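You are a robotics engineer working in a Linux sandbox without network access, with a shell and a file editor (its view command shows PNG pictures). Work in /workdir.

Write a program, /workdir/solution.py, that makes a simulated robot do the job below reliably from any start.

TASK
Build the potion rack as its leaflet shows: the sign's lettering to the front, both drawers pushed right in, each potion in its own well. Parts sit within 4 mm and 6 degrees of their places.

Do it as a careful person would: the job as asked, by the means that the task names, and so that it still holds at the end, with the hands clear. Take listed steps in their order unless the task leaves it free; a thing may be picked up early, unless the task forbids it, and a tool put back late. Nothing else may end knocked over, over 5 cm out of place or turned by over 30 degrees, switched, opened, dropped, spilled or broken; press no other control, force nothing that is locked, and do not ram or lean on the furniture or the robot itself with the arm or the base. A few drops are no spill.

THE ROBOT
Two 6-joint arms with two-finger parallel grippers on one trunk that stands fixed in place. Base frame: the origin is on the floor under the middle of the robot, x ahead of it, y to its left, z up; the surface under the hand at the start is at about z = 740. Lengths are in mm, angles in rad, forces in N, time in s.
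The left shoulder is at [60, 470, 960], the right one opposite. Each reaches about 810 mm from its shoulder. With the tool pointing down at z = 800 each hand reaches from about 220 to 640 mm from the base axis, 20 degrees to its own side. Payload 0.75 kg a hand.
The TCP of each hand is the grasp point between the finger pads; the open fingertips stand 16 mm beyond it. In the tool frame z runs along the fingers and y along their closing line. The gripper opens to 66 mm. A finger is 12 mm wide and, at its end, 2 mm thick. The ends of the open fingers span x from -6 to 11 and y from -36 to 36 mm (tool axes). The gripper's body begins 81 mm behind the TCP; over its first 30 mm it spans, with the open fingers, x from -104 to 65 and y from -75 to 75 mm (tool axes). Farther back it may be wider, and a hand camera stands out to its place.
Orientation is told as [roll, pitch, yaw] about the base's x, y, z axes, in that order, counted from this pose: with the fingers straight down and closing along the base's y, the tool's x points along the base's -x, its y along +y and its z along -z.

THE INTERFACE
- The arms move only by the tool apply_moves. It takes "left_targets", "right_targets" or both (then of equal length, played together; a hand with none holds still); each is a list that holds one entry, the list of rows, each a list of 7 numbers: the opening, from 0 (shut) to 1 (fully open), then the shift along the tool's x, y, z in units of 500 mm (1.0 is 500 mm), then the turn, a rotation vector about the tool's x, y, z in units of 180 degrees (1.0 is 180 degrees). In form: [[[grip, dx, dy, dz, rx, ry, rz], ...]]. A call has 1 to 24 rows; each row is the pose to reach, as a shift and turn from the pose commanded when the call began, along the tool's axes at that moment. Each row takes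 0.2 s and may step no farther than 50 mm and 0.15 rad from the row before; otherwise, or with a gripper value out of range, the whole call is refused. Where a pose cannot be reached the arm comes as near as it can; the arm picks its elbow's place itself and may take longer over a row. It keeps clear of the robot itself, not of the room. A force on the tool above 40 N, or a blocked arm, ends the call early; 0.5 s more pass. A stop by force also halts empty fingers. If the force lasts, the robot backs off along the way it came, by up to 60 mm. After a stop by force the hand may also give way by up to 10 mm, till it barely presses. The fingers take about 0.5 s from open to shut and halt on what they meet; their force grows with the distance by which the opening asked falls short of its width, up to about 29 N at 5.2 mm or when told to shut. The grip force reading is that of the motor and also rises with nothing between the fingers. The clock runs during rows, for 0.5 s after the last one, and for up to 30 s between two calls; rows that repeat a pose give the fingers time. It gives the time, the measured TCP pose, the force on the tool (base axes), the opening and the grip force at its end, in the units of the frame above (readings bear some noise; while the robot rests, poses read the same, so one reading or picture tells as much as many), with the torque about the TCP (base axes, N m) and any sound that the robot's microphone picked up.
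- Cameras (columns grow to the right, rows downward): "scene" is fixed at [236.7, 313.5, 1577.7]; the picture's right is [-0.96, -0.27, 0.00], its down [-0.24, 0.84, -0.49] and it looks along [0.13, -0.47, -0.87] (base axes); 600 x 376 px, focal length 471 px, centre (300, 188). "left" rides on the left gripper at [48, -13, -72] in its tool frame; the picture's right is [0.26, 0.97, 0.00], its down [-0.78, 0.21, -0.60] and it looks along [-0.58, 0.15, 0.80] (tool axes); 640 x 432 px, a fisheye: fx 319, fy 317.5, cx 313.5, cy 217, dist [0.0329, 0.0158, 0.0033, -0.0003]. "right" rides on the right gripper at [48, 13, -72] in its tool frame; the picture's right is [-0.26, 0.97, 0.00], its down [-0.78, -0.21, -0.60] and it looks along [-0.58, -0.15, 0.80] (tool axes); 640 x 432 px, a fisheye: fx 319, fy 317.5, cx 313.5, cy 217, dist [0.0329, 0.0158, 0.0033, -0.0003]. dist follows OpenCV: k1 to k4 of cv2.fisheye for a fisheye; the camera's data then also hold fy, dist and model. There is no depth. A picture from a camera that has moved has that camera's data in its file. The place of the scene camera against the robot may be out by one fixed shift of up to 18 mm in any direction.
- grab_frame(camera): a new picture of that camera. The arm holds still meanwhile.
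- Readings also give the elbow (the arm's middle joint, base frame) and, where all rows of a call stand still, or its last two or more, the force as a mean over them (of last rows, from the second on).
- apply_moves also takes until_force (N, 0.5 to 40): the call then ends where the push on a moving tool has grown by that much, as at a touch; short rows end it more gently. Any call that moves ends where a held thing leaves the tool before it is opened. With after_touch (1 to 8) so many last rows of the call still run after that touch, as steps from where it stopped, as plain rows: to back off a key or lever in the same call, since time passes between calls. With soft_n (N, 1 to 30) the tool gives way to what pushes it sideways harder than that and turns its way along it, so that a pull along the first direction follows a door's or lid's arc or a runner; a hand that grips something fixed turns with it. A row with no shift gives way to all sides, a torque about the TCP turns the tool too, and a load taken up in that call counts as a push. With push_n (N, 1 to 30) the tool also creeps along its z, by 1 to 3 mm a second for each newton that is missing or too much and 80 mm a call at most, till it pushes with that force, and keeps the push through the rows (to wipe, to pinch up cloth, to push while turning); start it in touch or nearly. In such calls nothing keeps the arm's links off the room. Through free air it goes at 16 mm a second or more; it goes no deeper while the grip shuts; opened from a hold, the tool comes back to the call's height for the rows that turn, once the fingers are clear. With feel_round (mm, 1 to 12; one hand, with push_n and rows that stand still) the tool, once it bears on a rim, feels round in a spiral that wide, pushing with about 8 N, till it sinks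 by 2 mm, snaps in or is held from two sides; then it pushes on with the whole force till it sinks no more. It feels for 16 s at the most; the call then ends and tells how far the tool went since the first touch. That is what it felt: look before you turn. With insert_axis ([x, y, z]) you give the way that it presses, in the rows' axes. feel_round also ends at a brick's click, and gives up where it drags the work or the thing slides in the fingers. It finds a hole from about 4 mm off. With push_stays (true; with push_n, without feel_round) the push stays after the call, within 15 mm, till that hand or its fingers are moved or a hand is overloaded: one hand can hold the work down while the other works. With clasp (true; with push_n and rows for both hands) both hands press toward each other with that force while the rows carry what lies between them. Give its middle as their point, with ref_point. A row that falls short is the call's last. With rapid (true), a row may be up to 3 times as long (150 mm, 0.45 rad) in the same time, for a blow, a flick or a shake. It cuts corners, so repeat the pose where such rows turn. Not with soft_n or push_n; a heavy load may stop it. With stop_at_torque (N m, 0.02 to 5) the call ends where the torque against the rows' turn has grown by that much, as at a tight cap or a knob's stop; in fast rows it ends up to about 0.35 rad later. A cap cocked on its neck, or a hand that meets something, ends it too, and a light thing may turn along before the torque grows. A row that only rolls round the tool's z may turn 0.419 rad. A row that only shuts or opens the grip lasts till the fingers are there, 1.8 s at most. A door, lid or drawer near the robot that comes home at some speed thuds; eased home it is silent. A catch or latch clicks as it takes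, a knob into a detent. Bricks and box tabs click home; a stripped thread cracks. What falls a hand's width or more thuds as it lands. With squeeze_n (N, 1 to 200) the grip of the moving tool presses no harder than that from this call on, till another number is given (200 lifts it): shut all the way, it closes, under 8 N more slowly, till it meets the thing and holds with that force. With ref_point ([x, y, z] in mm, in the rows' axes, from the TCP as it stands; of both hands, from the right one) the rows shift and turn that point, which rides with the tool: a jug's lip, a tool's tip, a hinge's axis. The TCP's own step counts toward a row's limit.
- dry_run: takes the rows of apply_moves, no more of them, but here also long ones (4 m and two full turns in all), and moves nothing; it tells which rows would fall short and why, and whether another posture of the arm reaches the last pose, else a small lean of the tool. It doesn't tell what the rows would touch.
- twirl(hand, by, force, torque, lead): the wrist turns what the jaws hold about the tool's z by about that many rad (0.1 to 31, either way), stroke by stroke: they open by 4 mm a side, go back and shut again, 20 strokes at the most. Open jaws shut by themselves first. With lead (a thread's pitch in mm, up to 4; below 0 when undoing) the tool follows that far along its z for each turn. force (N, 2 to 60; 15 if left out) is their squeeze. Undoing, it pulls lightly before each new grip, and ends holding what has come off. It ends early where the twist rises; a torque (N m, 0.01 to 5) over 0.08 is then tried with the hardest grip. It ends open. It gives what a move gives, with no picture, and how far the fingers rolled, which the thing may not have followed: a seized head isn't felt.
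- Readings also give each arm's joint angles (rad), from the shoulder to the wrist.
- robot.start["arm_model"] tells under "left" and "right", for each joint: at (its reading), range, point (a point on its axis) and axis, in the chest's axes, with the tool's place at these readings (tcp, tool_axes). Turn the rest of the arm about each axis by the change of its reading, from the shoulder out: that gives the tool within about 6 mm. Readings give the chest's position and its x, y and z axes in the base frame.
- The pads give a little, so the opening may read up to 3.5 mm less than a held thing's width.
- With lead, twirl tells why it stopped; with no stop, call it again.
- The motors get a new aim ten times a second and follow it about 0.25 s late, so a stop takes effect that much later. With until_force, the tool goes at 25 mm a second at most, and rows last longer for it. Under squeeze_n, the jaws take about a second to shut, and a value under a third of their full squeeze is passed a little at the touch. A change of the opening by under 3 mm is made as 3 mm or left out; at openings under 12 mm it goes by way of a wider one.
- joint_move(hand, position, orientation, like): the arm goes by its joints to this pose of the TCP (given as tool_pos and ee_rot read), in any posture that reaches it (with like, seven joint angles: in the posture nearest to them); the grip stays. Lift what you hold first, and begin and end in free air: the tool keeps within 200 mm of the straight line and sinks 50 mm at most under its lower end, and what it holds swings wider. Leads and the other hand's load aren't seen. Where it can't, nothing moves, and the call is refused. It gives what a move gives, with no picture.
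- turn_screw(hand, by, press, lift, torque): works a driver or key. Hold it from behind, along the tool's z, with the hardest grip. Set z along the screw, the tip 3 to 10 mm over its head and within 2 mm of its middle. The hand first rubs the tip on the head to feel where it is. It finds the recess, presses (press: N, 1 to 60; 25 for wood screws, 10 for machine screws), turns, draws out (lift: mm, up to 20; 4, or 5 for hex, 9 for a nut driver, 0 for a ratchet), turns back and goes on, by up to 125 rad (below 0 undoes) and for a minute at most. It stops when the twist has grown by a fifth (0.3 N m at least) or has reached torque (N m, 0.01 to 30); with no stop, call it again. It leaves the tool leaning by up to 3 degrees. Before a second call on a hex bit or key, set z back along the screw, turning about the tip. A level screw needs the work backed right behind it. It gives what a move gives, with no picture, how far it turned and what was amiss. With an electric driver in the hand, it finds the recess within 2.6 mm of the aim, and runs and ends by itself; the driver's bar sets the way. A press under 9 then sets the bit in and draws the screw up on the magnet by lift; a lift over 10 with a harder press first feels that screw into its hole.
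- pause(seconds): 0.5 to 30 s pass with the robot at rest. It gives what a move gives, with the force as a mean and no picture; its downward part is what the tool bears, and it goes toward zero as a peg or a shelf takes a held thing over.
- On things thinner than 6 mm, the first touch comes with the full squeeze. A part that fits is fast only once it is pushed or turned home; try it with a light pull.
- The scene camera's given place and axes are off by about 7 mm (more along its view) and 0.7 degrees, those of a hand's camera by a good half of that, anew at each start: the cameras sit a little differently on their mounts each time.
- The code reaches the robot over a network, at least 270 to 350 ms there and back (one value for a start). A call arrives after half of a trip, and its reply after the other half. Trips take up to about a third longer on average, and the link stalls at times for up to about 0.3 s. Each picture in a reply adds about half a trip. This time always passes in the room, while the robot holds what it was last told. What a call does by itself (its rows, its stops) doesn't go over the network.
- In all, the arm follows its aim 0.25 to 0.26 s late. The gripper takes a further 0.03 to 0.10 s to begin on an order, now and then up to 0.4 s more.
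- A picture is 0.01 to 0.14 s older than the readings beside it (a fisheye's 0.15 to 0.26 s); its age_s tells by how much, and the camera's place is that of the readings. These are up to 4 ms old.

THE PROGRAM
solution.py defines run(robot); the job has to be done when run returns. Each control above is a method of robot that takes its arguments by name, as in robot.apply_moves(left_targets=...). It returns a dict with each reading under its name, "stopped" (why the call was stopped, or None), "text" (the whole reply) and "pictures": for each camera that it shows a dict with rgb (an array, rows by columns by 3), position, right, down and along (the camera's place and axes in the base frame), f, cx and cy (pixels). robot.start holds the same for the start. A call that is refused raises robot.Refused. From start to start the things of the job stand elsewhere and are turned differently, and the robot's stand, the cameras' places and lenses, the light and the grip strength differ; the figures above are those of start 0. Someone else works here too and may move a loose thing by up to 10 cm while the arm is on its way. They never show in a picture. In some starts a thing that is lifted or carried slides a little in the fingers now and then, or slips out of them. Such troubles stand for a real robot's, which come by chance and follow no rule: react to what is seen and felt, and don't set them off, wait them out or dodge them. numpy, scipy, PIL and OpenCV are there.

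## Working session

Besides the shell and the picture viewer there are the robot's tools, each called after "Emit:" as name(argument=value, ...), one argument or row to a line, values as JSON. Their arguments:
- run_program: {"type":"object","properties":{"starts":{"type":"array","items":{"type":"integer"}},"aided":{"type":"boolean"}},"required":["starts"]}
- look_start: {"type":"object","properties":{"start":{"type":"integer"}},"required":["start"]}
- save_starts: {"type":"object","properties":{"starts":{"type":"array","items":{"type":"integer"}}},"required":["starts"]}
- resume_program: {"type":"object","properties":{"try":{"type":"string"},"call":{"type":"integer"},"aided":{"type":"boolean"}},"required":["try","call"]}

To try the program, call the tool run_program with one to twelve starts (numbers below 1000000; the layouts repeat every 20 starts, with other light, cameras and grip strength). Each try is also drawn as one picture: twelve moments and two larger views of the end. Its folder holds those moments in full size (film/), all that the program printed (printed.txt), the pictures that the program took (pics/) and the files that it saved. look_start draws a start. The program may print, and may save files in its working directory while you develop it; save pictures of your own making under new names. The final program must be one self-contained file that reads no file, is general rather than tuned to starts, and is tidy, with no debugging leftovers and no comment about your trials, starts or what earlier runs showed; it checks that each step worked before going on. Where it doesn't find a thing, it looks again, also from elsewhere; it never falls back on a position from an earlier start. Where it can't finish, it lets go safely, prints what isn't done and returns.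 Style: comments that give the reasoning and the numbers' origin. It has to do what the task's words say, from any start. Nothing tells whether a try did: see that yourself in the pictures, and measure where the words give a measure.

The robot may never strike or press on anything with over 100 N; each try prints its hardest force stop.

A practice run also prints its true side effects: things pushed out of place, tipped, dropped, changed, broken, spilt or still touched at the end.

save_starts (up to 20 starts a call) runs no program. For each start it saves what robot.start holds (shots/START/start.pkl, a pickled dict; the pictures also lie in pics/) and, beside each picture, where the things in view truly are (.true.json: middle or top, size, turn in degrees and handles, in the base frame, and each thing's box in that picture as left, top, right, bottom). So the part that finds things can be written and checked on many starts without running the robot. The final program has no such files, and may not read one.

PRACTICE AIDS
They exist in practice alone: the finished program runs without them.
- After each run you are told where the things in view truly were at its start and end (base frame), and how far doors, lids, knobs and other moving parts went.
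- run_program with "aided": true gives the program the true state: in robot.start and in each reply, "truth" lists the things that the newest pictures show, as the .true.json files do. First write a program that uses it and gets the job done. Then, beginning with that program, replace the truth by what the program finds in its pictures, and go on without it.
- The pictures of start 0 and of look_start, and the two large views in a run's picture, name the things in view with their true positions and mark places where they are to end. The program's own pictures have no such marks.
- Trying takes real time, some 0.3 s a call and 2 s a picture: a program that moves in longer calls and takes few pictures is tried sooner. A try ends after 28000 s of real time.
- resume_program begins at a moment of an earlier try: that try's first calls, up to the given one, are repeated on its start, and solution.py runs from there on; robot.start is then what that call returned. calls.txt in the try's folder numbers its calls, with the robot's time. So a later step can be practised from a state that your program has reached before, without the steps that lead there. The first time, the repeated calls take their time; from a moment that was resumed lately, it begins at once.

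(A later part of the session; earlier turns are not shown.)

Emit:
run_program(
  starts=[557,558,559,560,562,563,564,565,566,567],
  aided=true,
)

```text
start 557: the program ran to its end; ended at 990 s after 488 calls; force stops 0; side effects: none; picture: runs/061_start557/film.png
truly, at the start (base frame, mm): stepped side middle [518.0, 226.0, 831.0], turned 0.0 degrees; bottle tread middle [378.0, 195.0, 756.0], turned -90.0 degrees; herb drawer middle [422.0, -201.0, 766.0], turned -80.0 degrees; stepped side middle [458.0, 214.0, 831.0], turned -180.0 degrees; bottle tread middle [300.0, 195.0, 756.0], turned -90.0 degrees; herb drawer middle [410.0, -319.0, 766.0], turned 37.0 degrees; drawer divider middle [488.0, 118.0, 773.0], turned -90.0 degrees; potions sign middle [521.0, -252.0, 769.0], turned -90.0 degrees; red potion middle [328.0, -277.0, 774.0], turned -90.0 degrees; yellow potion middle [328.0, -165.0, 774.0], turned -90.0 degrees; blue potion middle [307.0, -348.0, 774.0], turned 12.0 degrees; green potion middle [303.0, -221.0, 774.0], turned -90.0 degrees; potion rack plinth middle [428.0, -30.0, 764.0], turned -90.0 degrees; potion rack board middle [403.0, -30.0, 750.0], turned -90.0 degrees
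truly, at the end (base frame, mm): stepped side middle [434.0, -96.0, 837.0], turned -90.0 degrees; bottle tread middle [399.0, -31.0, 812.0], turned 90.0 degrees; herb drawer middle [408.0, -63.0, 786.0], turned -90.0 degrees; stepped side middle [434.0, 36.0, 837.0], turned -90.0 degrees; bottle tread middle [444.0, -30.0, 854.0], turned 90.0 degrees; herb drawer middle [408.0, 2.0, 786.0], turned -90.0 degrees; drawer divider middle [415.0, -30.0, 780.0], turned -90.0 degrees; potions sign middle [478.0, -30.0, 919.0], turned -90.0 degrees; red potion middle [399.0, -3.0, 835.0], turned 69.0 degrees; yellow potion middle [399.0, -59.0, 835.0], turned 130.0 degrees; blue potion middle [444.0, -2.0, 877.0], turned -112.0 degrees; green potion middle [444.0, -59.0, 877.0], turned 24.0 degrees; tea towel middle [548.0, -503.0, 760.0], its own corners [[542.0, -635.0, 741.0], [608.0, -521.0, 742.0], [491.0, -398.0, 741.0], [521.0, -587.0, 759.0]], 23% lying open
[486] the rack is built
[488] real 1059 s

start 558: the program ran to its end; ended at 1157 s after 566 calls; force stops 0; side effects: none; picture: runs/061_start558/film.png
truly, at the start (base frame, mm): stepped side middle [568.0, 126.0, 831.0], turned 0.0 degrees; bottle tread middle [428.0, 95.0, 756.0], turned -90.0 degrees; herb drawer middle [472.0, -301.0, 766.0], turned -80.0 degrees; stepped side middle [508.0, 114.0, 831.0], turned -180.0 degrees; bottle tread middle [343.0, -93.0, 756.0], turned 88.0 degrees; herb drawer middle [472.0, -398.0, 766.0], turned -105.0 degrees; drawer divider middle [538.0, 18.0, 773.0], turned -90.0 degrees; potions sign middle [571.0, -352.0, 769.0], turned -90.0 degrees; red potion middle [378.0, -377.0, 774.0], turned -90.0 degrees; yellow potion middle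 [378.0, -265.0, 774.0], turned -90.0 degrees; blue potion middle [377.0, -440.0, 774.0], turned 86.0 degrees; green potion middle [363.0, -317.0, 774.0], turned -157.0 degrees; potion rack plinth middle [478.0, -130.0, 764.0], turned -90.0 degrees; potion rack board middle [453.0, -130.0, 750.0], turned -90.0 degrees; potion rack leaflet middle [755.0, -86.0, 873.0], turned -83.0 degrees
truly, at the end (base frame, mm): stepped side middle [484.0, -65.0, 837.0], turned -90.0 degrees; bottle tread middle [493.0, -131.0, 854.0], turned -90.0 degrees; herb drawer middle [458.0, -164.0, 786.0], turned -90.0 degrees; stepped side middle [484.0, -197.0, 837.0], turned -90.0 degrees; bottle tread middle [449.0, -131.0, 812.0], turned 90.0 degrees; herb drawer middle [458.0, -99.0, 786.0], turned -90.0 degrees; drawer divider middle [466.0, -131.0, 780.0], turned 90.0 degrees; potions sign middle [528.0, -131.0, 919.0], turned -90.0 degrees; red potion middle [449.0, -104.0, 835.0], turned 71.0 degrees; yellow potion middle [449.0, -160.0, 835.0], turned 103.0 degrees; blue potion middle [493.0, -103.0, 877.0], turned -34.0 degrees; green potion middle [494.0, -159.0, 877.0], turned -62.0 degrees; tea towel middle [598.0, -603.0, 760.0], its own corners [[591.0, -736.0, 741.0], [657.0, -621.0, 742.0], [541.0, -498.0, 741.0], [570.0, -688.0, 759.0]], 23% lying open
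[223] the tread isn't where it was
[285] the sign has slid in the fingers
[537] the yellow potion has slid in the fingers
[565] the rack is built
[566] real 1290 s

start 559: the program ran to its end; ended at 1081 s after 534 calls; force stops 0; side effects: none; picture: runs/061_start559/film.png
truly, at the start (base frame, mm): stepped side middle [568.0, 176.0, 831.0], turned 0.0 degrees; bottle tread middle [405.0, 188.0, 756.0], turned -44.0 degrees; herb drawer middle [472.0, -251.0, 766.0], turned -80.0 degrees; stepped side middle [508.0, 164.0, 831.0], turned -180.0 degrees; bottle tread middle [321.0, -152.0, 756.0], turned 79.0 degrees; herb drawer middle [472.0, -348.0, 766.0], turned -105.0 degrees; drawer divider middle [538.0, 68.0, 773.0], turned -90.0 degrees; potions sign middle [571.0, -302.0, 769.0], turned -90.0 degrees; red potion middle [378.0, -327.0, 774.0], turned -90.0 degrees; yellow potion middle [397.0, -236.0, 774.0], turned 5.0 degrees; blue potion middle [368.0, -380.0, 774.0], turned 83.0 degrees; green potion middle [353.0, -271.0, 774.0], turned -90.0 degrees; potion rack plinth middle [478.0, -80.0, 764.0], turned -90.0 degrees; potion rack board middle [453.0, -80.0, 750.0], turned -90.0 degrees
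truly, at the end (base frame, mm): stepped side middle [483.0, -147.0, 837.0], turned -90.0 degrees; bottle tread middle [492.0, -82.0, 854.0], turned -90.0 degrees; herb drawer middle [458.0, -115.0, 786.0], turned -90.0 degrees; stepped side middle [483.0, -15.0, 837.0], turned -90.0 degrees; bottle tread middle [448.0, -82.0, 812.0], turned 90.0 degrees; herb drawer middle [457.0, -49.0, 786.0], turned -90.0 degrees; drawer divider middle [465.0, -81.0, 780.0], turned 90.0 degrees; potions sign middle [527.0, -81.0, 919.0], turned -90.0 degrees; red potion middle [448.0, -54.0, 835.0], turned 80.0 degrees; yellow potion middle [449.0, -110.0, 835.0], turned -160.0 degrees; blue potion middle [493.0, -54.0, 877.0], turned -36.0 degrees; green potion middle [492.0, -110.0, 877.0], turned 76.0 degrees; tea towel middle [598.0, -553.0, 760.0], its own corners [[591.0, -686.0, 741.0], [657.0, -571.0, 742.0], [541.0, -448.0, 741.0], [570.0, -638.0, 759.0]], 23% lying open
[532] the rack is built
[534] real 1158 s

start 560: the program ran to its end; ended at 992 s after 503 calls; force stops 0; side effects: none; picture: runs/061_start560/film.png
truly, at the start (base frame, mm): stepped side middle [518.0, 126.0, 831.0], turned 0.0 degrees; bottle tread middle [378.0, 95.0, 756.0], turned -90.0 degrees; herb drawer middle [422.0, -301.0, 766.0], turned -80.0 degrees; stepped side middle [458.0, 114.0, 831.0], turned -180.0 degrees; bottle tread middle [277.0, 18.0, 756.0], turned -89.0 degrees; herb drawer middle [422.0, -398.0, 766.0], turned -105.0 degrees; drawer divider middle [488.0, 18.0, 773.0], turned -90.0 degrees; potions sign middle [521.0, -352.0, 769.0], turned -90.0 degrees; red potion middle [328.0, -377.0, 774.0], turned -90.0 degrees; yellow potion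 middle [320.0, -258.0, 774.0], turned 61.0 degrees; blue potion middle [299.0, -449.0, 774.0], turned -69.0 degrees; green potion middle [289.0, -310.0, 774.0], turned -13.0 degrees; potion rack plinth middle [428.0, -130.0, 764.0], turned -90.0 degrees; potion rack board middle [403.0, -130.0, 750.0], turned -90.0 degrees; potion rack leaflet middle [720.0, -146.0, 873.0], turned -96.0 degrees
truly, at the end (base frame, mm): stepped side middle [434.0, -196.0, 837.0], turned -90.0 degrees; bottle tread middle [443.0, -130.0, 854.0], turned -90.0 degrees; herb drawer middle [408.0, -97.0, 786.0], turned -90.0 degrees; stepped side middle [434.0, -64.0, 837.0], turned -90.0 degrees; bottle tread middle [399.0, -130.0, 812.0], turned -90.0 degrees; herb drawer middle [408.0, -162.0, 786.0], turned -90.0 degrees; drawer divider middle [415.0, -130.0, 780.0], turned -90.0 degrees; potions sign middle [478.0, -129.0, 919.0], turned -90.0 degrees; red potion middle [399.0, -102.0, 835.0], turned 79.0 degrees; yellow potion middle [399.0, -158.0, 835.0], turned -82.0 degrees; blue potion middle [443.0, -102.0, 877.0], turned 124.0 degrees; green potion middle [443.0, -158.0, 877.0], turned 102.0 degrees; tea towel middle [548.0, -603.0, 760.0], its own corners [[541.0, -736.0, 741.0], [607.0, -621.0, 742.0], [491.0, -498.0, 741.0], [520.0, -688.0, 759.0]], 23% lying open
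[501] the rack is built
[503] real 1120 s

start 562: the program ran to its end; ended at 1070 s after 545 calls; force stops 0; side effects: none; picture: runs/061_start562/film.png
truly, at the start (base frame, mm): stepped side middle [568.0, 126.0, 831.0], turned 0.0 degrees; bottle tread middle [428.0, 95.0, 756.0], turned -90.0 degrees; herb drawer middle [472.0, -301.0, 766.0], turned -80.0 degrees; stepped side middle [508.0, 114.0, 831.0], turned -180.0 degrees; bottle tread middle [351.0, 36.0, 756.0], turned 93.0 degrees; herb drawer middle [472.0, -398.0, 766.0], turned -105.0 degrees; drawer divider middle [538.0, 18.0, 773.0], turned -90.0 degrees; potions sign middle [571.0, -352.0, 769.0], turned -90.0 degrees; red potion middle [378.0, -377.0, 774.0], turned -90.0 degrees; yellow potion middle [378.0, -265.0, 774.0], turned -90.0 degrees; blue potion middle [340.0, -444.0, 774.0], turned -166.0 degrees; green potion middle [353.0, -321.0, 774.0], turned -90.0 degrees; potion rack plinth middle [478.0, -130.0, 764.0], turned -90.0 degrees; potion rack board middle [453.0, -130.0, 750.0], turned -90.0 degrees; potion rack leaflet middle [743.0, -153.0, 873.0], turned -91.0 degrees
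truly, at the end (base frame, mm): stepped side middle [483.0, -66.0, 837.0], turned -90.0 degrees; bottle tread middle [492.0, -132.0, 854.0], turned -90.0 degrees; herb drawer middle [456.0, -99.0, 786.0], turned -90.0 degrees; stepped side middle [483.0, -198.0, 837.0], turned -90.0 degrees; bottle tread middle [448.0, -132.0, 812.0], turned 90.0 degrees; herb drawer middle [457.0, -165.0, 786.0], turned -90.0 degrees; drawer divider middle [464.0, -132.0, 780.0], turned -90.0 degrees; potions sign middle [527.0, -132.0, 919.0], turned -90.0 degrees; red potion middle [448.0, -104.0, 835.0], turned 80.0 degrees; yellow potion middle [448.0, -160.0, 835.0], turned -17.0 degrees; blue potion middle [491.0, -104.0, 877.0], turned 34.0 degrees; green potion middle [492.0, -161.0, 877.0], turned 25.0 degrees; tea towel middle [598.0, -603.0, 760.0], its own corners [[591.0, -736.0, 741.0], [657.0, -621.0, 742.0], [541.0, -498.0, 741.0], [570.0, -688.0, 759.0]], 23% lying open
[543] the rack is built
[545] real 1140 s

start 563: the program ran to its end; ended at 1048 s after 521 calls; force stops 0; side effects: none; picture: runs/061_start563/film.png
truly, at the start (base frame, mm): stepped side middle [568.0, 276.0, 831.0], turned 0.0 degrees; bottle tread middle [443.0, 280.0, 756.0], turned -75.0 degrees; herb drawer middle [472.0, -151.0, 766.0], turned -80.0 degrees; stepped side middle [508.0, 264.0, 831.0], turned -180.0 degrees; bottle tread middle [305.0, 161.0, 756.0], turned -84.0 degrees; herb drawer middle [472.0, -248.0, 766.0], turned -105.0 degrees; drawer divider middle [538.0, 168.0, 773.0], turned -90.0 degrees; potions sign middle [571.0, -202.0, 769.0], turned -90.0 degrees; red potion middle [378.0, -227.0, 774.0], turned -90.0 degrees;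 yellow potion middle [378.0, -115.0, 774.0], turned -90.0 degrees; blue potion middle [365.0, -299.0, 774.0], turned 29.0 degrees; green potion middle [353.0, -171.0, 774.0], turned -90.0 degrees; potion rack plinth middle [478.0, 20.0, 764.0], turned -90.0 degrees; potion rack board middle [453.0, 20.0, 750.0], turned -90.0 degrees; potion rack leaflet middle [761.0, 105.0, 873.0], turned -94.0 degrees
truly, at the end (base frame, mm): stepped side middle [484.0, -46.0, 837.0], turned -90.0 degrees; bottle tread middle [450.0, 21.0, 812.0], turned 90.0 degrees; herb drawer middle [458.0, 52.0, 786.0], turned -90.0 degrees; stepped side middle [485.0, 86.0, 837.0], turned -90.0 degrees; bottle tread middle [493.0, 20.0, 854.0], turned 90.0 degrees; herb drawer middle [458.0, -12.0, 786.0], turned -90.0 degrees; drawer divider middle [465.0, 20.0, 780.0], turned -90.0 degrees; potions sign middle [528.0, 20.0, 919.0], turned -90.0 degrees; red potion middle [450.0, 49.0, 835.0], turned -36.0 degrees; yellow potion middle [450.0, -7.0, 835.0], turned -22.0 degrees; blue potion middle [494.0, 48.0, 877.0], turned -73.0 degrees; green potion middle [494.0, -8.0, 877.0], turned -55.0 degrees; tea towel middle [598.0, -453.0, 760.0], its own corners [[591.0, -585.0, 741.0], [658.0, -471.0, 742.0], [541.0, -348.0, 741.0], [571.0, -537.0, 759.0]], 23% lying open
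[519] the rack is built
[521] real 1134 s

start 564: the program ran to its end; ended at 1237 s after 590 calls; force stops 0; side effects: none; picture: runs/061_start564/film.png
truly, at the start (base frame, mm): stepped side middle [568.0, 326.0, 831.0], turned 0.0 degrees; bottle tread middle [428.0, 295.0, 756.0], turned -90.0 degrees; herb drawer middle [472.0, -101.0, 766.0], turned -80.0 degrees; stepped side middle [508.0, 314.0, 831.0], turned -180.0 degrees; bottle tread middle [327.0, 231.0, 756.0], turned -112.0 degrees; herb drawer middle [472.0, -198.0, 766.0], turned -105.0 degrees; drawer divider middle [538.0, 218.0, 773.0], turned -90.0 degrees; potions sign middle [571.0, -152.0, 769.0], turned -90.0 degrees; red potion middle [378.0, -177.0, 774.0], turned -90.0 degrees; yellow potion middle [371.0, -81.0, 774.0], turned -24.0 degrees; blue potion middle [353.0, -233.0, 774.0], turned -90.0 degrees; green potion middle [334.0, -124.0, 774.0], turned -76.0 degrees; potion rack plinth middle [478.0, 70.0, 764.0], turned -90.0 degrees; potion rack board middle [453.0, 70.0, 750.0], turned -90.0 degrees; potion rack leaflet middle [734.0, -14.0, 873.0], turned -90.0 degrees
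truly, at the end (base frame, mm): stepped side middle [484.0, 137.0, 837.0], turned -90.0 degrees; bottle tread middle [448.0, 70.0, 812.0], turned 90.0 degrees; herb drawer middle [457.0, 39.0, 786.0], turned -90.0 degrees; stepped side middle [483.0, 5.0, 837.0], turned -90.0 degrees; bottle tread middle [492.0, 71.0, 854.0], turned -90.0 degrees; herb drawer middle [458.0, 104.0, 786.0], turned -90.0 degrees; drawer divider middle [465.0, 71.0, 780.0], turned -90.0 degrees; potions sign middle [527.0, 71.0, 919.0], turned -90.0 degrees; red potion middle [448.0, 98.0, 835.0], turned 161.0 degrees; yellow potion middle [448.0, 42.0, 835.0], turned -1.0 degrees; blue potion middle [493.0, 99.0, 877.0], turned 57.0 degrees; green potion middle [493.0, 43.0, 877.0], turned -37.0 degrees; tea towel middle [598.0, -403.0, 760.0], its own corners [[591.0, -536.0, 741.0], [657.0, -421.0, 742.0], [541.0, -298.0, 741.0], [570.0, -488.0, 759.0]], 23% lying open
[177] the left arm has stopped in row 4 (left hand): the held thing left the tool; the commanded pose is now the measured one
[178] the tread has slipped out
[190] the tread isn't where it was
[429]     seating green potion -> False [ 0.6  0.4 25.3  0.3 12.5  0.3]
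[431] the green potion has slid in the fingers
[588] the rack is built
[590] real 1359 s

start 565: the program ran to its end; ended at 1165 s after 591 calls; force stops 0; side effects: none; picture: runs/061_start565/film.png
truly, at the start (base frame, mm): stepped side middle [568.0, 276.0, 831.0], turned 0.0 degrees; bottle tread middle [450.0, 245.0, 756.0], turned -94.0 degrees; herb drawer middle [472.0, -151.0, 766.0], turned -80.0 degrees; stepped side middle [508.0, 264.0, 831.0], turned -180.0 degrees; bottle tread middle [324.0, 213.0, 756.0], turned -71.0 degrees; herb drawer middle [472.0, -248.0, 766.0], turned -105.0 degrees; drawer divider middle [538.0, 168.0, 773.0], turned -90.0 degrees; potions sign middle [571.0, -202.0, 769.0], turned -90.0 degrees; red potion middle [378.0, -227.0, 774.0], turned -90.0 degrees; yellow potion middle [378.0, -115.0, 774.0], turned -90.0 degrees; blue potion middle [353.0, -283.0, 774.0], turned -90.0 degrees; green potion middle [353.0, -171.0, 774.0], turned -90.0 degrees; potion rack plinth middle [478.0, 20.0, 764.0], turned -90.0 degrees; potion rack board middle [453.0, 20.0, 750.0], turned -90.0 degrees; potion rack leaflet middle [769.0, 35.0, 873.0], turned -75.0 degrees
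truly, at the end (base frame, mm): stepped side middle [484.0, -46.0, 837.0], turned -90.0 degrees; bottle tread middle [493.0, 20.0, 854.0], turned -90.0 degrees; herb drawer middle [458.0, 52.0, 786.0], turned -90.0 degrees; stepped side middle [484.0, 86.0, 837.0], turned -90.0 degrees; bottle tread middle [449.0, 21.0, 812.0], turned 90.0 degrees; herb drawer middle [459.0, -13.0, 786.0], turned -90.0 degrees; drawer divider middle [466.0, 20.0, 780.0], turned -90.0 degrees; potions sign middle [528.0, 20.0, 919.0], turned -90.0 degrees; red potion middle [450.0, 49.0, 835.0], turned -33.0 degrees; yellow potion middle [449.0, -7.0, 835.0], turned 141.0 degrees; blue potion middle [493.0, 48.0, 877.0], turned 163.0 degrees; green potion middle [493.0, -8.0, 877.0], turned -62.0 degrees; tea towel middle [598.0, -453.0, 760.0], its own corners [[591.0, -586.0, 741.0], [657.0, -471.0, 742.0], [541.0, -348.0, 741.0], [570.0, -538.0, 759.0]], 23% lying open
[210]     seating upper tread -> False [-0.9 -2.  25.2  0.6 -2.2  0.9]
[212] the tread has slid in the fingers
[257] the tread has slid in the fingers
[590] the rack is built
[591] real 1250 s

start 566: the program ran to its end; ended at 1067 s after 547 calls; force stops 0; side effects: none; picture: runs/061_start566/film.png
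truly, at the start (base frame, mm): stepped side middle [618.0, 276.0, 831.0], turned 0.0 degrees; bottle tread middle [478.0, 245.0, 756.0], turned -90.0 degrees; herb drawer middle [522.0, -151.0, 766.0], turned -80.0 degrees; stepped side middle [558.0, 264.0, 831.0], turned -180.0 degrees; bottle tread middle [397.0, 217.0, 756.0], turned 98.0 degrees; herb drawer middle [522.0, -248.0, 766.0], turned -105.0 degrees; drawer divider middle [588.0, 168.0, 773.0], turned -90.0 degrees; potions sign middle [621.0, -202.0, 769.0], turned -90.0 degrees; red potion middle [428.0, -227.0, 774.0], turned -90.0 degrees; yellow potion middle [411.0, -115.0, 774.0], turned 18.0 degrees; blue potion middle [418.0, -268.0, 774.0], turned -179.0 degrees; green potion middle [403.0, -171.0, 774.0], turned -90.0 degrees; potion rack board middle [503.0, 20.0, 750.0], turned -90.0 degrees; potion rack plinth middle [528.0, 20.0, 764.0], turned -90.0 degrees
truly, at the end (base frame, mm): stepped side middle [534.0, -46.0, 837.0], turned -90.0 degrees; bottle tread middle [499.0, 21.0, 812.0], turned -90.0 degrees; herb drawer middle [508.0, -12.0, 786.0], turned -90.0 degrees; stepped side middle [534.0, 86.0, 837.0], turned -90.0 degrees; bottle tread middle [543.0, 20.0, 854.0], turned -90.0 degrees; herb drawer middle [508.0, 53.0, 786.0], turned -90.0 degrees; drawer divider middle [516.0, 20.0, 780.0], turned -90.0 degrees; potions sign middle [578.0, 20.0, 919.0], turned -90.0 degrees; red potion middle [499.0, 49.0, 835.0], turned 168.0 degrees; yellow potion middle [499.0, -7.0, 835.0], turned 52.0 degrees; blue potion middle [543.0, 48.0, 877.0], turned 72.0 degrees; green potion middle [543.0, -8.0, 877.0], turned -99.0 degrees; tea towel middle [648.0, -453.0, 760.0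], its own corners [[641.0, -586.0, 741.0], [707.0, -471.0, 742.0], [591.0, -348.0, 741.0], [620.0, -538.0, 759.0]], 23% lying open
[546] the rack is built
[547] real 1150 s

start 567: the program ran to its end; ended at 1824 s after 455 calls; force stops 0; side effects: pr sign is still touched; picture: runs/061_start567/film.png
truly, at the start (base frame, mm): stepped side middle [518.0, 276.0, 831.0], turned 0.0 degrees; bottle tread middle [378.0, 245.0, 756.0], turned -90.0 degrees; herb drawer middle [422.0, -151.0, 766.0], turned -80.0 degrees; stepped side middle [458.0, 264.0, 831.0], turned -180.0 degrees; bottle tread middle [300.0, 245.0, 756.0], turned -90.0 degrees; herb drawer middle [422.0, -248.0, 766.0], turned -105.0 degrees; drawer divider middle [488.0, 168.0, 773.0], turned -90.0 degrees; potions sign middle [521.0, -202.0, 769.0], turned -90.0 degrees; red potion middle [328.0, -227.0, 774.0], turned -90.0 degrees; yellow potion middle [328.0, -115.0, 774.0], turned -90.0 degrees; blue potion middle [303.0, -283.0, 774.0], turned -90.0 degrees; green potion middle [303.0, -171.0, 774.0], turned -90.0 degrees; potion rack plinth middle [428.0, 20.0, 764.0], turned -90.0 degrees; potion rack board middle [403.0, 20.0, 750.0], turned -90.0 degrees
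truly, at the end (base frame, mm): stepped side middle [423.0, -42.0, 857.0], turned -87.0 degrees; bottle tread middle [385.0, 19.0, 830.0], turned -87.0 degrees; herb drawer middle [420.0, -151.0, 766.0], turned -80.0 degrees; stepped side middle [417.0, 90.0, 852.0], turned -87.0 degrees; bottle tread middle [430.0, 27.0, 871.0], turned 93.0 degrees; herb drawer middle [420.0, -248.0, 766.0], turned -105.0 degrees; drawer divider middle [416.0, 19.0, 784.0], turned -88.0 degrees; potions sign middle [286.0, -466.0, 998.0], turned 180.0 degrees; red potion middle [327.0, -227.0, 774.0], turned -90.0 degrees; yellow potion middle [327.0, -115.0, 774.0], turned -90.0 degrees; blue potion middle [302.0, -283.0, 774.0], turned -90.0 degrees; green potion middle [302.0, -171.0, 774.0], turned -90.0 degrees; potion rack plinth middle [429.0, 19.0, 768.0], turned -88.0 degrees; potion rack board middle [402.0, 20.0, 750.0], turned -90.0 degrees; potion rack leaflet middle [687.0, -77.0, 873.0], turned -84.0 degrees; tea towel middle [548.0, -453.0, 760.0], its own corners [[541.0, -585.0, 741.0], [608.0, -471.0, 742.0], [491.0, -348.0, 741.0], [521.0, -537.0, 759.0]], 23% lying open
[108]     seating divider -> False [  3.9  -1.4  29.2   0.6 -11.7  -0.3]
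[250] POSTURE DIFFERS [0.792, 1.042, 0.22, 0.227, 1.546, -0.749] [0.792, 1.014, 0.273, 0.228, 1.522, -0.753]
[250]     seating sign -> False [-2.9 -4.2 39.7 -0.8 -0.3 -0.7]
[277] POSTURE DIFFERS [0.785, 1.023, 0.251, 0.243, 1.52, -0.768] [0.786, 1.049, 0.197, 0.243, 1.548, -0.761]
[284]     seating sign -> False [-0.8 -1.5 43.4  0.1 -0.6 -0.2]
[286] the sign has slid in the fingers
[305] the sign isn't where it was
[319] the right hand's camera doesn't see the rack where it was
[455] CAP
[455] real 2443 s
```

```bash
cd /workdir; n=$(grep -n "pick_up sign" runs/061_start567/log.txt | head -1 | cut -d: -f1); sed -n "$n,\$p" runs/061_start567/log.txt | head -110 | cut -c1-210
```

```text
[198] pick_up sign R 0.3 p[ 0 0 27] z[-0 5 -9] cam[-0 -9 -5] str500
   look202 r marks=115,0.98 hand[ 4.  -1.2  1.6 -0.7 -0.3  0.3] sign=17,0.88 at[  93.2 -223.5   -0.2   -0.1    1.8    0. ] err[-0.2 -1.4 -0.2]
   look206 r marks=90,0.98 hand[-0.3  0.2 -0.4 -0.1  0.   0. ] sign=114,0.81 at[  93.4 -224.    -0.3    0.1    1.3    0. ] err[-0.1 -2.1 -0.3]
   look212 r marks=99,1.00 hand[-0.3 -0.7 -0.1  0.1 -0.1 -0.1] sign=70,0.76 w=4.8 slid[1.  1.6] at[  91.9 -223.8   36.     1.     2.6    0.3] err[ 0.8 -1.1 -0. ]
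[212] seat sign R 4.0 p[ 0 0 27] z[ 0 5 -9] cam[-0 -9 -5] str583 pivot[-3.  0.  0.] entry[  3.5  -2.5  19.5   0.  -10.    0. ]
   look215 r marks=205,0.92 hand[ 0.4 -1.3 -0.6 -0.6  0.2  0.3] sign=70,0.83 w=4.8 slid[0.8 2.1] at[ 52.7  -2.9 191.5  -0.2  -8.5   0.2] err[0.7 0.2 0.3]
   look217 r marks=199,0.91 hand[ 0.   0.4  0.4 -0.  -0.1 -0. ] sign=71,0.84 w=4.8 slid[0.8 2.1] at[ 53.8  -4.4 172.   -0.6  -9.8   0.2] err[ 0.4 -0.2 -0.3]
      lean222 cmd[  3.5  -2.5  19.5   0.  -10.    0. ] now[  5.3  -0.9  19.6   0.5 -10.2  -0.2] F[-2.7 -1.8 10.1] depth -0.1
    sweep (array([0., 1., 0.]), 12.147058823529411, np.float64(4.0)) [  5.3  -0.9  19.6   0.5 -10.2  -0.2]
      lean223 cmd[  3.5  -0.5  19.5   0.  -10.    0. ] now[  4.4  -0.8  19.6   0.3 -10.1  -0.2] F[-3.3 -3.1  7.6] depth -0.1
      lean224 cmd[  3.5   1.5  19.5   0.  -10.    0. ] now[  4.3   1.8  19.6   0.3 -10.1  -0.2] F[-4.3 -3.6  7. ] depth -0.1
      lean225 cmd[  3.5   3.5  19.5   0.  -10.    0. ] now[  3.9   3.   19.5   0.2 -10.1  -0.3] F[-3.3 -5.1  5.8] depth -0.0
      lean226 cmd[  3.5   5.5  19.5   0.  -10.    0. ] now[  3.8   4.8  19.4   0.2 -10.1  -0.2] F[-3.3 -4.7  7. ] depth 0.1
      lean227 cmd[  3.5   7.5  19.4   0.  -10.    0. ] now[  3.7   5.9  19.4   0.2 -10.1  -0.3] F[-3.3 -4.4  7. ] depth 0.1
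      lean228 cmd[  3.5   9.5  19.4   0.  -10.    0. ] now[  3.6   7.8  18.9   0.1 -10.1  -0.2] F[-5.  -5.6  7. ] depth 0.6
      lean229 cmd[  3.5  11.5  18.9   0.  -10.    0. ] now[ 3.6  9.7 11.8 -0.6 -9.4 -0.2] F[0.3 0.1 2.9] depth 7.7
    sweep (array([-1., -0., -0.]), 2.5, np.float64(11.0)) [ 3.6  9.7 11.8 -0.6 -9.4 -0.2]
      lean230 cmd[  1.5  11.5  11.8   0.  -10.    0. ] now[  3.9  12.4  10.9   0.2 -10.   -0.3] F[-0.5 -1.3  9.9] depth 8.6
      lean231 cmd[ -0.5  11.5  10.9   0.  -10.    0. ] now[  3.6  12.2  10.7   0.2 -10.1  -0.3] F[ 2.7  2.8 13.1] depth 8.8
      lean232 cmd[ -2.5  11.5  10.7   0.  -10.    0. ] now[  1.4   9.3   5.7  -0.3 -10.   -0.2] F[4.1 0.2 6. ] depth 13.8
      lean233 cmd[ -2.5  11.5   5.7   0.  -10.    0. ] now[  1.8  10.7   4.3   0.1 -10.1  -0.4] F[ 4.   3.8 13.1] depth 15.2
   look234 r marks=187,0.91 hand[ 0.5  0.5 -0.  -0.  -0.1 -0. ] sign=72,0.84 w=4.8 slid[0.8 2.8] at[ 51.5  10.  154.4   0.7  -9.5   0. ] err[ 0.2 -1.2 -0.8]
      lean235 cmd[-2.5 11.5  5.7  0.   0.   0. ] now[-2.6 12.2 22.6  0.9 -1.2  0. ] F[1.  0.8 0.8] depth -3.1
      lean236 cmd[ 0.   0.  18.6  0.   0.   0. ] now[-2.5 -0.9  7.2 -0.8  1.  -0.1] F[-1.   0.1 -2.9] depth 12.3
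      lean237 cmd[0.  0.  3.2 0.  0.  0. ] now[-1.2 -0.   6.9  0.3  0.2 -0.5] F[4.1 5.6 4.7] depth 12.6
   look238 r marks=168,0.86 hand[-1.7 -0.4  0.2 -0.1 -0.  -0.1] sign=68,0.84 w=4.8 slid[0.9 3.3] at[ 49.2   2.7 157.6   0.8   0.5  -0.5] err[-0.6  0.4 -0.4]
      lean239 cmd[2.  0.  3.6 1.5 0.  0. ] now[-1.3  2.5  7.7  1.6  0.1  0.2] F[4.3 5.3 5.8] depth 11.8
      lean240 cmd[-2.   0.   3.7 -1.5  0.   0. ] now[-0.4 -1.3 19.2 -0.4 -0.9 -0.2] F[-3.7 -2.9 -0.3] depth 0.3
      lean241 cmd[ 0.   0.  15.2  0.   0.   0. ] now[-1.5 -1.  22.8 -0.1 -0.4 -0.1] F[-2.4 -2.5  0.2] depth -3.3
      lean242 cmd[ 0.   2.  18.8  0.   1.5  0. ] now[-0.2  2.4 38.   1.1 -0.1 -0. ] F[-0.2  0.3  0.5] depth -18.5
      lean243 cmd[ 0.  -2.  34.   0.  -1.5  0. ] now[ 0.2 -5.6 27.5 -0.4 -0.8 -0.5] F[-1.1 -1.4 -1.8] depth -8.0
      lean244 cmd[ 0.  -2.  23.5  0.  -1.5  0. ] now[ 0.8 -4.1 20.7 -0.2 -1.2 -0.7] F[5.  5.  2.9] depth -1.2
      lean245 cmd[ 0.  -2.  16.7  0.  -1.5  0. ] now[ 1.4 -3.  19.   0.2 -1.5 -0.6] F[5.6 5.6 5.1] depth 0.5
      lean246 cmd[ 0.  -2.  15.   0.  -1.5  0. ] now[ 1.6 -3.  19.1  0.3 -1.7 -0.5] F[5.2 5.4 5.5] depth 0.4
      lean247 cmd[ 0.   0.  15.1  0.   0.   0. ] now[ 0.3  0.2 30.9  0.7 -1.2  0.3] F[-4.  -4.9 -0.9] depth -11.4
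   look248 r marks=177,0.87 hand[ 0.5 -0.2 -0.4 -0.   0.1  0.2] sign=69,0.86 w=4.8 slid[0.9 3.8] at[ 50.7   1.7 181.1   1.2  -0.9  -0.1] err[0.4 0.3 0.1]
[250] !! POSTURE DIFFERS [0.792, 1.042, 0.22, 0.227, 1.546, -0.749] [0.792, 1.014, 0.273, 0.228, 1.522, -0.753]
[250] !!     seating sign -> False [-2.9 -4.2 39.7 -0.8 -0.3 -0.7]
   look252 r marks=198,0.92 hand[ 3.5  2.3  2.5 -0.5  0.6 -0.1] sign=70,0.87 w=4.8 slid[0.9 4.1] at[ 49.9  -0.9 186.9  -1.1  -8.9   0.2] err[-2.2 -2.6 -5.3]
   look254 r marks=203,0.90 hand[-2.8 -3.1 -3.3  0.3 -0.6  0.2] sign=69,0.87 w=4.8 slid[0.9 4.2] at[ 55.1   6.1 182.7   0.8 -10.1   0.2] err[ 0.5 -1.2  0.4]
      lean259 cmd[  3.5   2.5  19.5   0.  -10.    0. ] now[ 2.6  2.8 19.5  0.3 -9.8 -0.1] F[-2.8 -2.7  3.4] depth 0.0
    sweep (array([-0., -1., -0.]), 12.147058823529411, np.float64(4.0)) [ 2.6  2.8 19.5  0.3 -9.8 -0.1]
      lean260 cmd[  3.5   0.5  19.5   0.  -10.    0. ] now[  3.2   3.1  19.3   0.3 -10.1   0.1] F[ 0.7  2.5 10.2] depth 0.2
      lean261 cmd[  3.5  -1.5  19.3   0.  -10.    0. ] now[  2.9   2.6  19.    0.5 -10.3  -0. ] F[ 3.1  3.1 13.1] depth 0.5
      lean262 cmd[  3.5  -3.5  19.    0.  -10.    0. ] now[  2.5   0.9  18.9   0.5 -10.3   0. ] F[ 2.3  4.1 14. ] depth 0.6
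      lean263 cmd[  3.5  -5.5  18.9   0.  -10.    0. ] now[  2.4  -0.2  18.8   0.5 -10.3  -0. ] F[ 2.3  3.7 14. ] depth 0.7
      lean264 cmd[  3.5  -7.5  18.8   0.  -10.    0. ] now[  2.8  -2.4  18.5   0.6 -10.5   0.1] F[ 1.6  4.5 14.3] depth 1.0
      lean265 cmd[  3.5  -9.5  18.5   0.  -10.    0. ] now[  2.7  -4.3  18.6   0.5 -10.3   0. ] F[ 2.7  3.9 13.5] depth 0.9
      lean266 cmd[  3.5 -11.5  18.5   0.  -10.    0. ] now[  3.1  -6.3  18.4   0.5 -10.3   0. ] F[ 2.7  3.6 13.4] depth 1.1
      lean267 cmd[  3.5 -13.5  18.4   0.  -10.    0. ] now[  1.6  -8.5  16.4   0.4 -10.   -0.1] F[1.8 2.4 2. ] depth 3.1
      lean268 cmd[  3.5 -15.5  16.4   0.  -10.    0. ] now[  1.  -12.4   6.   -0.3  -9.5  -0. ] F[3.2 5.  8. ] depth 13.5
    sweep (array([-1., -0., -0.]), 2.5, np.float64(11.0)) [  1.  -12.4   6.   -0.3  -9.5  -0. ]
      lean269 cmd[  3.5 -15.5   6.    0.  -10.    0. ] now[  1.8 -10.9   5.2   0.5 -10.   -0.1] F[ 1.   4.9 13.3] depth 14.3
   look270 r marks=192,0.90 hand[-1.   1.2  1.3 -0.  -0.1 -0.2] sign=74,0.82 w=4.8 slid[1.  4.4] at[ 51.1 -10.1 154.8   0.6  -9.9   0.2] err[-0.3 -0.4 -0.5]
      lean271 cmd[  3.5 -15.5   6.    0.    0.    0. ] now[ -1.9 -12.1   0.   -0.2   0.5   0.5] F[-4.1 -1.5 -0.8] depth 19.5
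      lean272 cmd[0. 0. 0. 0. 0. 0.] now[ 1.7 -2.  12.4  0.7 -0.8  0.1] F[-5.6 -5.7 -1.2] depth 7.1
   look273 r marks=167,0.87 hand[ 0.2  0.1 -0.8  0.  -0.2  0.1] sign=68,0.83 w=4.8 slid[1.  4.8] at[ 51.9  -4.1 162.9   1.5  -0.7  -0.1] err[-1.3 -0.6 -0.1]
      lean274 cmd[2.  0.  9.1 1.5 0.  0. ] now[ 1.1 -0.1 19.5  1.9 -0.6  0. ] F[-5.5 -5.6 -2.1] depth 0.0
      lean275 cmd[-2.   0.  15.5 -1.5  0.   0. ] now[ 0.4 -0.3 32.1 -0.2 -1.  -0.1] F[-1.8 -0.9 -0.6] depth -12.6
      lean276 cmd[ 0.   0.  28.1  0.   0.   0. ] now[-0.7 -0.1 32.4 -0.  -0.3  0. ] F[2.3 2.9 1. ] depth -12.9
[277] !! POSTURE DIFFERS [0.785, 1.023, 0.251, 0.243, 1.52, -0.768] [0.786, 1.049, 0.197, 0.243, 1.548, -0.761]
      lean277 cmd[ 0.   2.  28.4  0.   1.5  0. ] now[-1.   1.  42.9  0.7  0.1  0.1] F[-1.  -0.1 -0.1] depth -23.4
      lean278 cmd[ 0.  -2.  38.9  0.  -1.5  0. ] now[ 0.4 -5.1 30.6 -0.6 -0.6 -0.7] F[-1.1 -1.9 -3.1] depth -11.1
      lean279 cmd[ 0.  -2.  26.6  0.  -1.5  0. ] now[ 1.3 -4.3 19.8 -0.4 -0.9 -0.7] F[5.8 6.2 3.4] depth -0.3
      lean280 cmd[ 0.  -2.  15.8  0.  -1.5  0. ] now[ 1.8 -2.8 19.1  0.2 -1.7 -0.7] F[4.9 4.8 6.8] depth 0.4
      lean281 cmd[ 0.   0.  15.1  0.   0.   0. ] now[-1.4 -0.5 26.1  0.4 -0.8  0.2] F[-2.8 -2.5 -0.7] depth -6.6
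   look282 r marks=164,0.87 hand[ 0.3 -0.3 -0.2 -0.   0.   0.1] sign=68,0.83 w=4.8 slid[1.1 5.2] at[ 49.2  -2.8 176.    0.9  -0.6   0.2] err[-1.  -1.1  0. ]
[284] !!     seating sign -> False [-0.8 -1.5 43.4  0.1 -0.6 -0.2]
   look286 r marks=184,0.42 hand[ 6.7 14.8 19.8 -2.7  2.4  1.4] sign=74,0.83 w=4.8 slid[1.2 5.7] at[ 45.6  -4.2 181.   -0.6  -7.9  -1.3] err[ 2.9 11.   4.9] side:30,0.43 tread:43,0.37 tread:45,0.31
[286] !! the sign has slid in the fingers
== checkpoint 286
   look289 r marks=205,0.61 hand[ -1.4 -18.4 -14.7   1.5  -2.9  -0.5] sign=72,0.82 w=4.8 slid[0.1 0.7] at[ 57.4  -8.6 231.7   0.6  -9.5   0.8] err[ 5.1 -2.9 -5.6] side:44,0.18 tread:50,0.38
[289] seat sign R 3.9 p[ 1 0 26] z[ 1 4 -9] cam[ 0 -9 -4] str582 pivot[-3.  0.  0.] entry[  3.5  -2.5  19.5   0.  -10.    0. ]
   look292 r marks=196,0.62 hand[-1.3  0.5  3.  -0.2  0.   0.4] sign=74,0.83 w=4.8 slid[0.1 0.6] at[ 52.8  -2.5 187.3   0.1  -9.4  -0. ] err[ 4.5 -0.5 -8. ] side:41,0.17
   look294 r marks=184,0.66 hand[-0.9  0.6  1.3 -0.3  0.1  0.1] sign=70,0.82 w=4.8 slid[0.1 0.6] at[ 52.8  -3.7 171.7  -0.   -9.4  -0.2] err[ 3.5  0.4 -8.6] side:27,0.22
      lean299 cmd[  3.5  -2.5  19.5   0.  -10.    0. ] now[ 3.6 -4.6  9.7 -0.8 -9.5  0. ] F[ 0.3 -0.2  1.9] depth 9.8
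    sweep (array([0., 1., 0.]), 12.147058823529411, np.float64(7.0)) [ 3.6 -4.6  9.7 -0.8 -9.5  0. ]
    sweep (array([-1., -0., -0.]), 2.5, np.float64(14.0)) [ 3.6 -4.6  9.7 -0.8 -9.5  0. ]
      lean300 cmd[  1.5  -2.5   9.7   0.  -10.    0. ] now[  5.   -4.4   3.2  -0.4 -10.1   0.1] F[3.5 2.  6.2] depth 16.3
      lean301 cmd[  1.5  -2.5   3.2   0.  -10.    0. ] now[ 4.5 -5.2 -3.5 -0.5 -9.8 -0.1] F[3.2 0.7 3.7] depth 23.0
   look302 r marks=156,0.67 hand[-0.1 -1.   5.1 -1.2  0.4  1.3] sign=87,0.66 w=4.8 slid[1.4 8.9] at[ 56.  -11.3 142.6  -9.1  -8.2  -2.3] err[  6.2   1.9 -12.8] side:21,0.19
      lean303 cmd[ 1.5 -2.5  3.2  0.   0.   0. ] now[  1.6  -8.1 -12.7  -1.1   0.7  -0.2] F[-2.9 -3.6 -1.2] depth 32.2
      lean304 cmd[0. 0. 0. 0. 0. 0.] now[  2.1  -7.2 -13.3  -1.1   0.8  -0.4] F[-3.3 -4.   1.4] depth 32.8
   look305 r marks=145,0.59 hand[ 1.  -2.3  3.1  0.1  0.1  0.8] sign=57,0.22 w=4.8 slid[1.4 8.6] at[ 54.6 -10.6 133.4  -0.8   1.4  -0.9] err[  4.1   4.7 -13.6] DOUBT:sign
[305] !! the sign isn't where it was
== checkpoint 305
   look308 r marks=145,0.39 hand[-2.6  1.6 -0.1 -0.2 -0.2 -1.2] sign=53,0.17 w=4.9 slid[ 2. 12.] at[ 27.3 -12.9 143.2  -3.6  -0.4  -0.5] err[  2.2   6.4 -11.8] side:24,0.12 tread:40,0.04 tread:21,0.21 DOUBT:sig
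[308] find_in_hand sign
   look309 r marks=169,0.35 hand[ 0.2  0.1 -0.2 -0.  -0.   0. ] side:17,0.06 side:25,0.12 tread:39,0.07 tread:24,0.18
   look312 l marks=550,0.49 hand[ 1.4  2.   3.3  0.9 -0.9 -0.6] side:81,0.40 side:52,0.37 tread:151,0.36 tread:94,0.29
   refit sign 2 views 193,0.88 moved[  2.4 -12.4   5.4 -30.5  -5.6  -3.7] err[  4.9   4.4 -10.2] 8s
[314] seat sign R 1.4 p[-0 0 24] z[-0 8 -5] cam[ 0 -5 -8] str533 pivot[-3.  0.  0.] entry[  3.5  -2.5  19.5   0.  -10.    0. ]
   look317 r marks=132,0.36 hand[  8.7 -24.2  -9.6   3.    0.1   1.4] sign=7,0.44 w=4.8 slid[0.6 2.1] at[ 77.6 -19.9 185.    1.6  -9.3  -3.8] err[30.  -7.7  0.8] side:53,0.13 tread:27,0.41
   look319 r marks=132,0.36 hand[ 5.1 -0.6  4.9  0.4  1.5 -1.6] sign=7,0.44 w=4.8 slid[0.6 2.1] at[ 54.4  -8.2 176.4  -0.  -10.4   0.1] err[30.1 -7.4  1.1] side:53,0.13 tread:27,0.41
[319] !! the right hand's camera doesn't see the rack where it was
== checkpoint 319
   look325 l marks=614,0.31 hand[-15.  -20.    1.    0.4  -0.    0.4] side:76,0.08 side:72,0.33 divider:34,0.35 tread:130,0.11 tread:152,0.18 DOUBT:side DOUBT:tread
   look329 r marks=261,0.58 hand[-0.1  2.1 -3.1 -0.5 -0.2 -0.2] side:30,0.13 tread:58,0.14 tread:21,0.24 DOUBT:side DOUBT:tread
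   look330 r marks=237,0.59 hand[ 0.1  1.6  0.5 -0.   0.   0. ] sign=84,0.94 w=4.8 slid[0.7 3.5] at[-153.4   -5.8  235.6  -29.2   37.5  -79.6] err[ 0.6 -2.6  1.1] side:32,0.15 tread:50,0.19 tread:17,0.18 DOUBT:
[330] find_missing ['side', 'tread']
   look333 l marks=450,0.42 hand[-0.9 -5.9  3.  -0.9  0.  -1.5] side:103,0.26 divider:25,0.00 tread:132,0.19
   look335 l marks=340,0.46 hand[ 0.4 -5.4 -4.2 -1.4  0.6 -0.1] divider:32,0.23 tread:96,0.13 DOUBT:tread
   seek side (True, 170) False  12s
   seek tread (True, 170) True [  -0.8   -3.7  121.4    6.1    1.6 -171.4] err[ 5.9 -0.9  1.3] 10s
   look337 l marks=428,0.38 hand[-1.1  4.3 -2.2 -0.2  0.1  0.5] side:96,0.24 divider:43,0.14 tread:118,0.14 DOUBT:tread
   look340 l marks=428,0.22 hand[ 6.8 -2.9 -4.   0.9 -0.6 -0.3] drawer:101,0.37 side:112,0.07 divider:44,0.00 tread:126,0.10 DOUBT:side DOUBT:tread
   seek tread (True, 35) True [  -1.8   -1.6  119.     5.1   -0.8 -172.7] err[ 4.8  1.3 -1. ] 40s
   look342 l marks=396,0.54 hand[ 0.4 -2.1  2.7 -0.1  0.1  0.4] drawer:15,0.44 side:101,0.05 divider:30,0.00 tread:19,0.02 DOUBT:side DOUBT:tread
   seek side (True, 170) False  16s
   look344 l marks=230,0.81 hand[ 6.  -2.3  1.   0.1 -0.5  0.5] tread:20,0.22 DOUBT:side DOUBT:tread
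```

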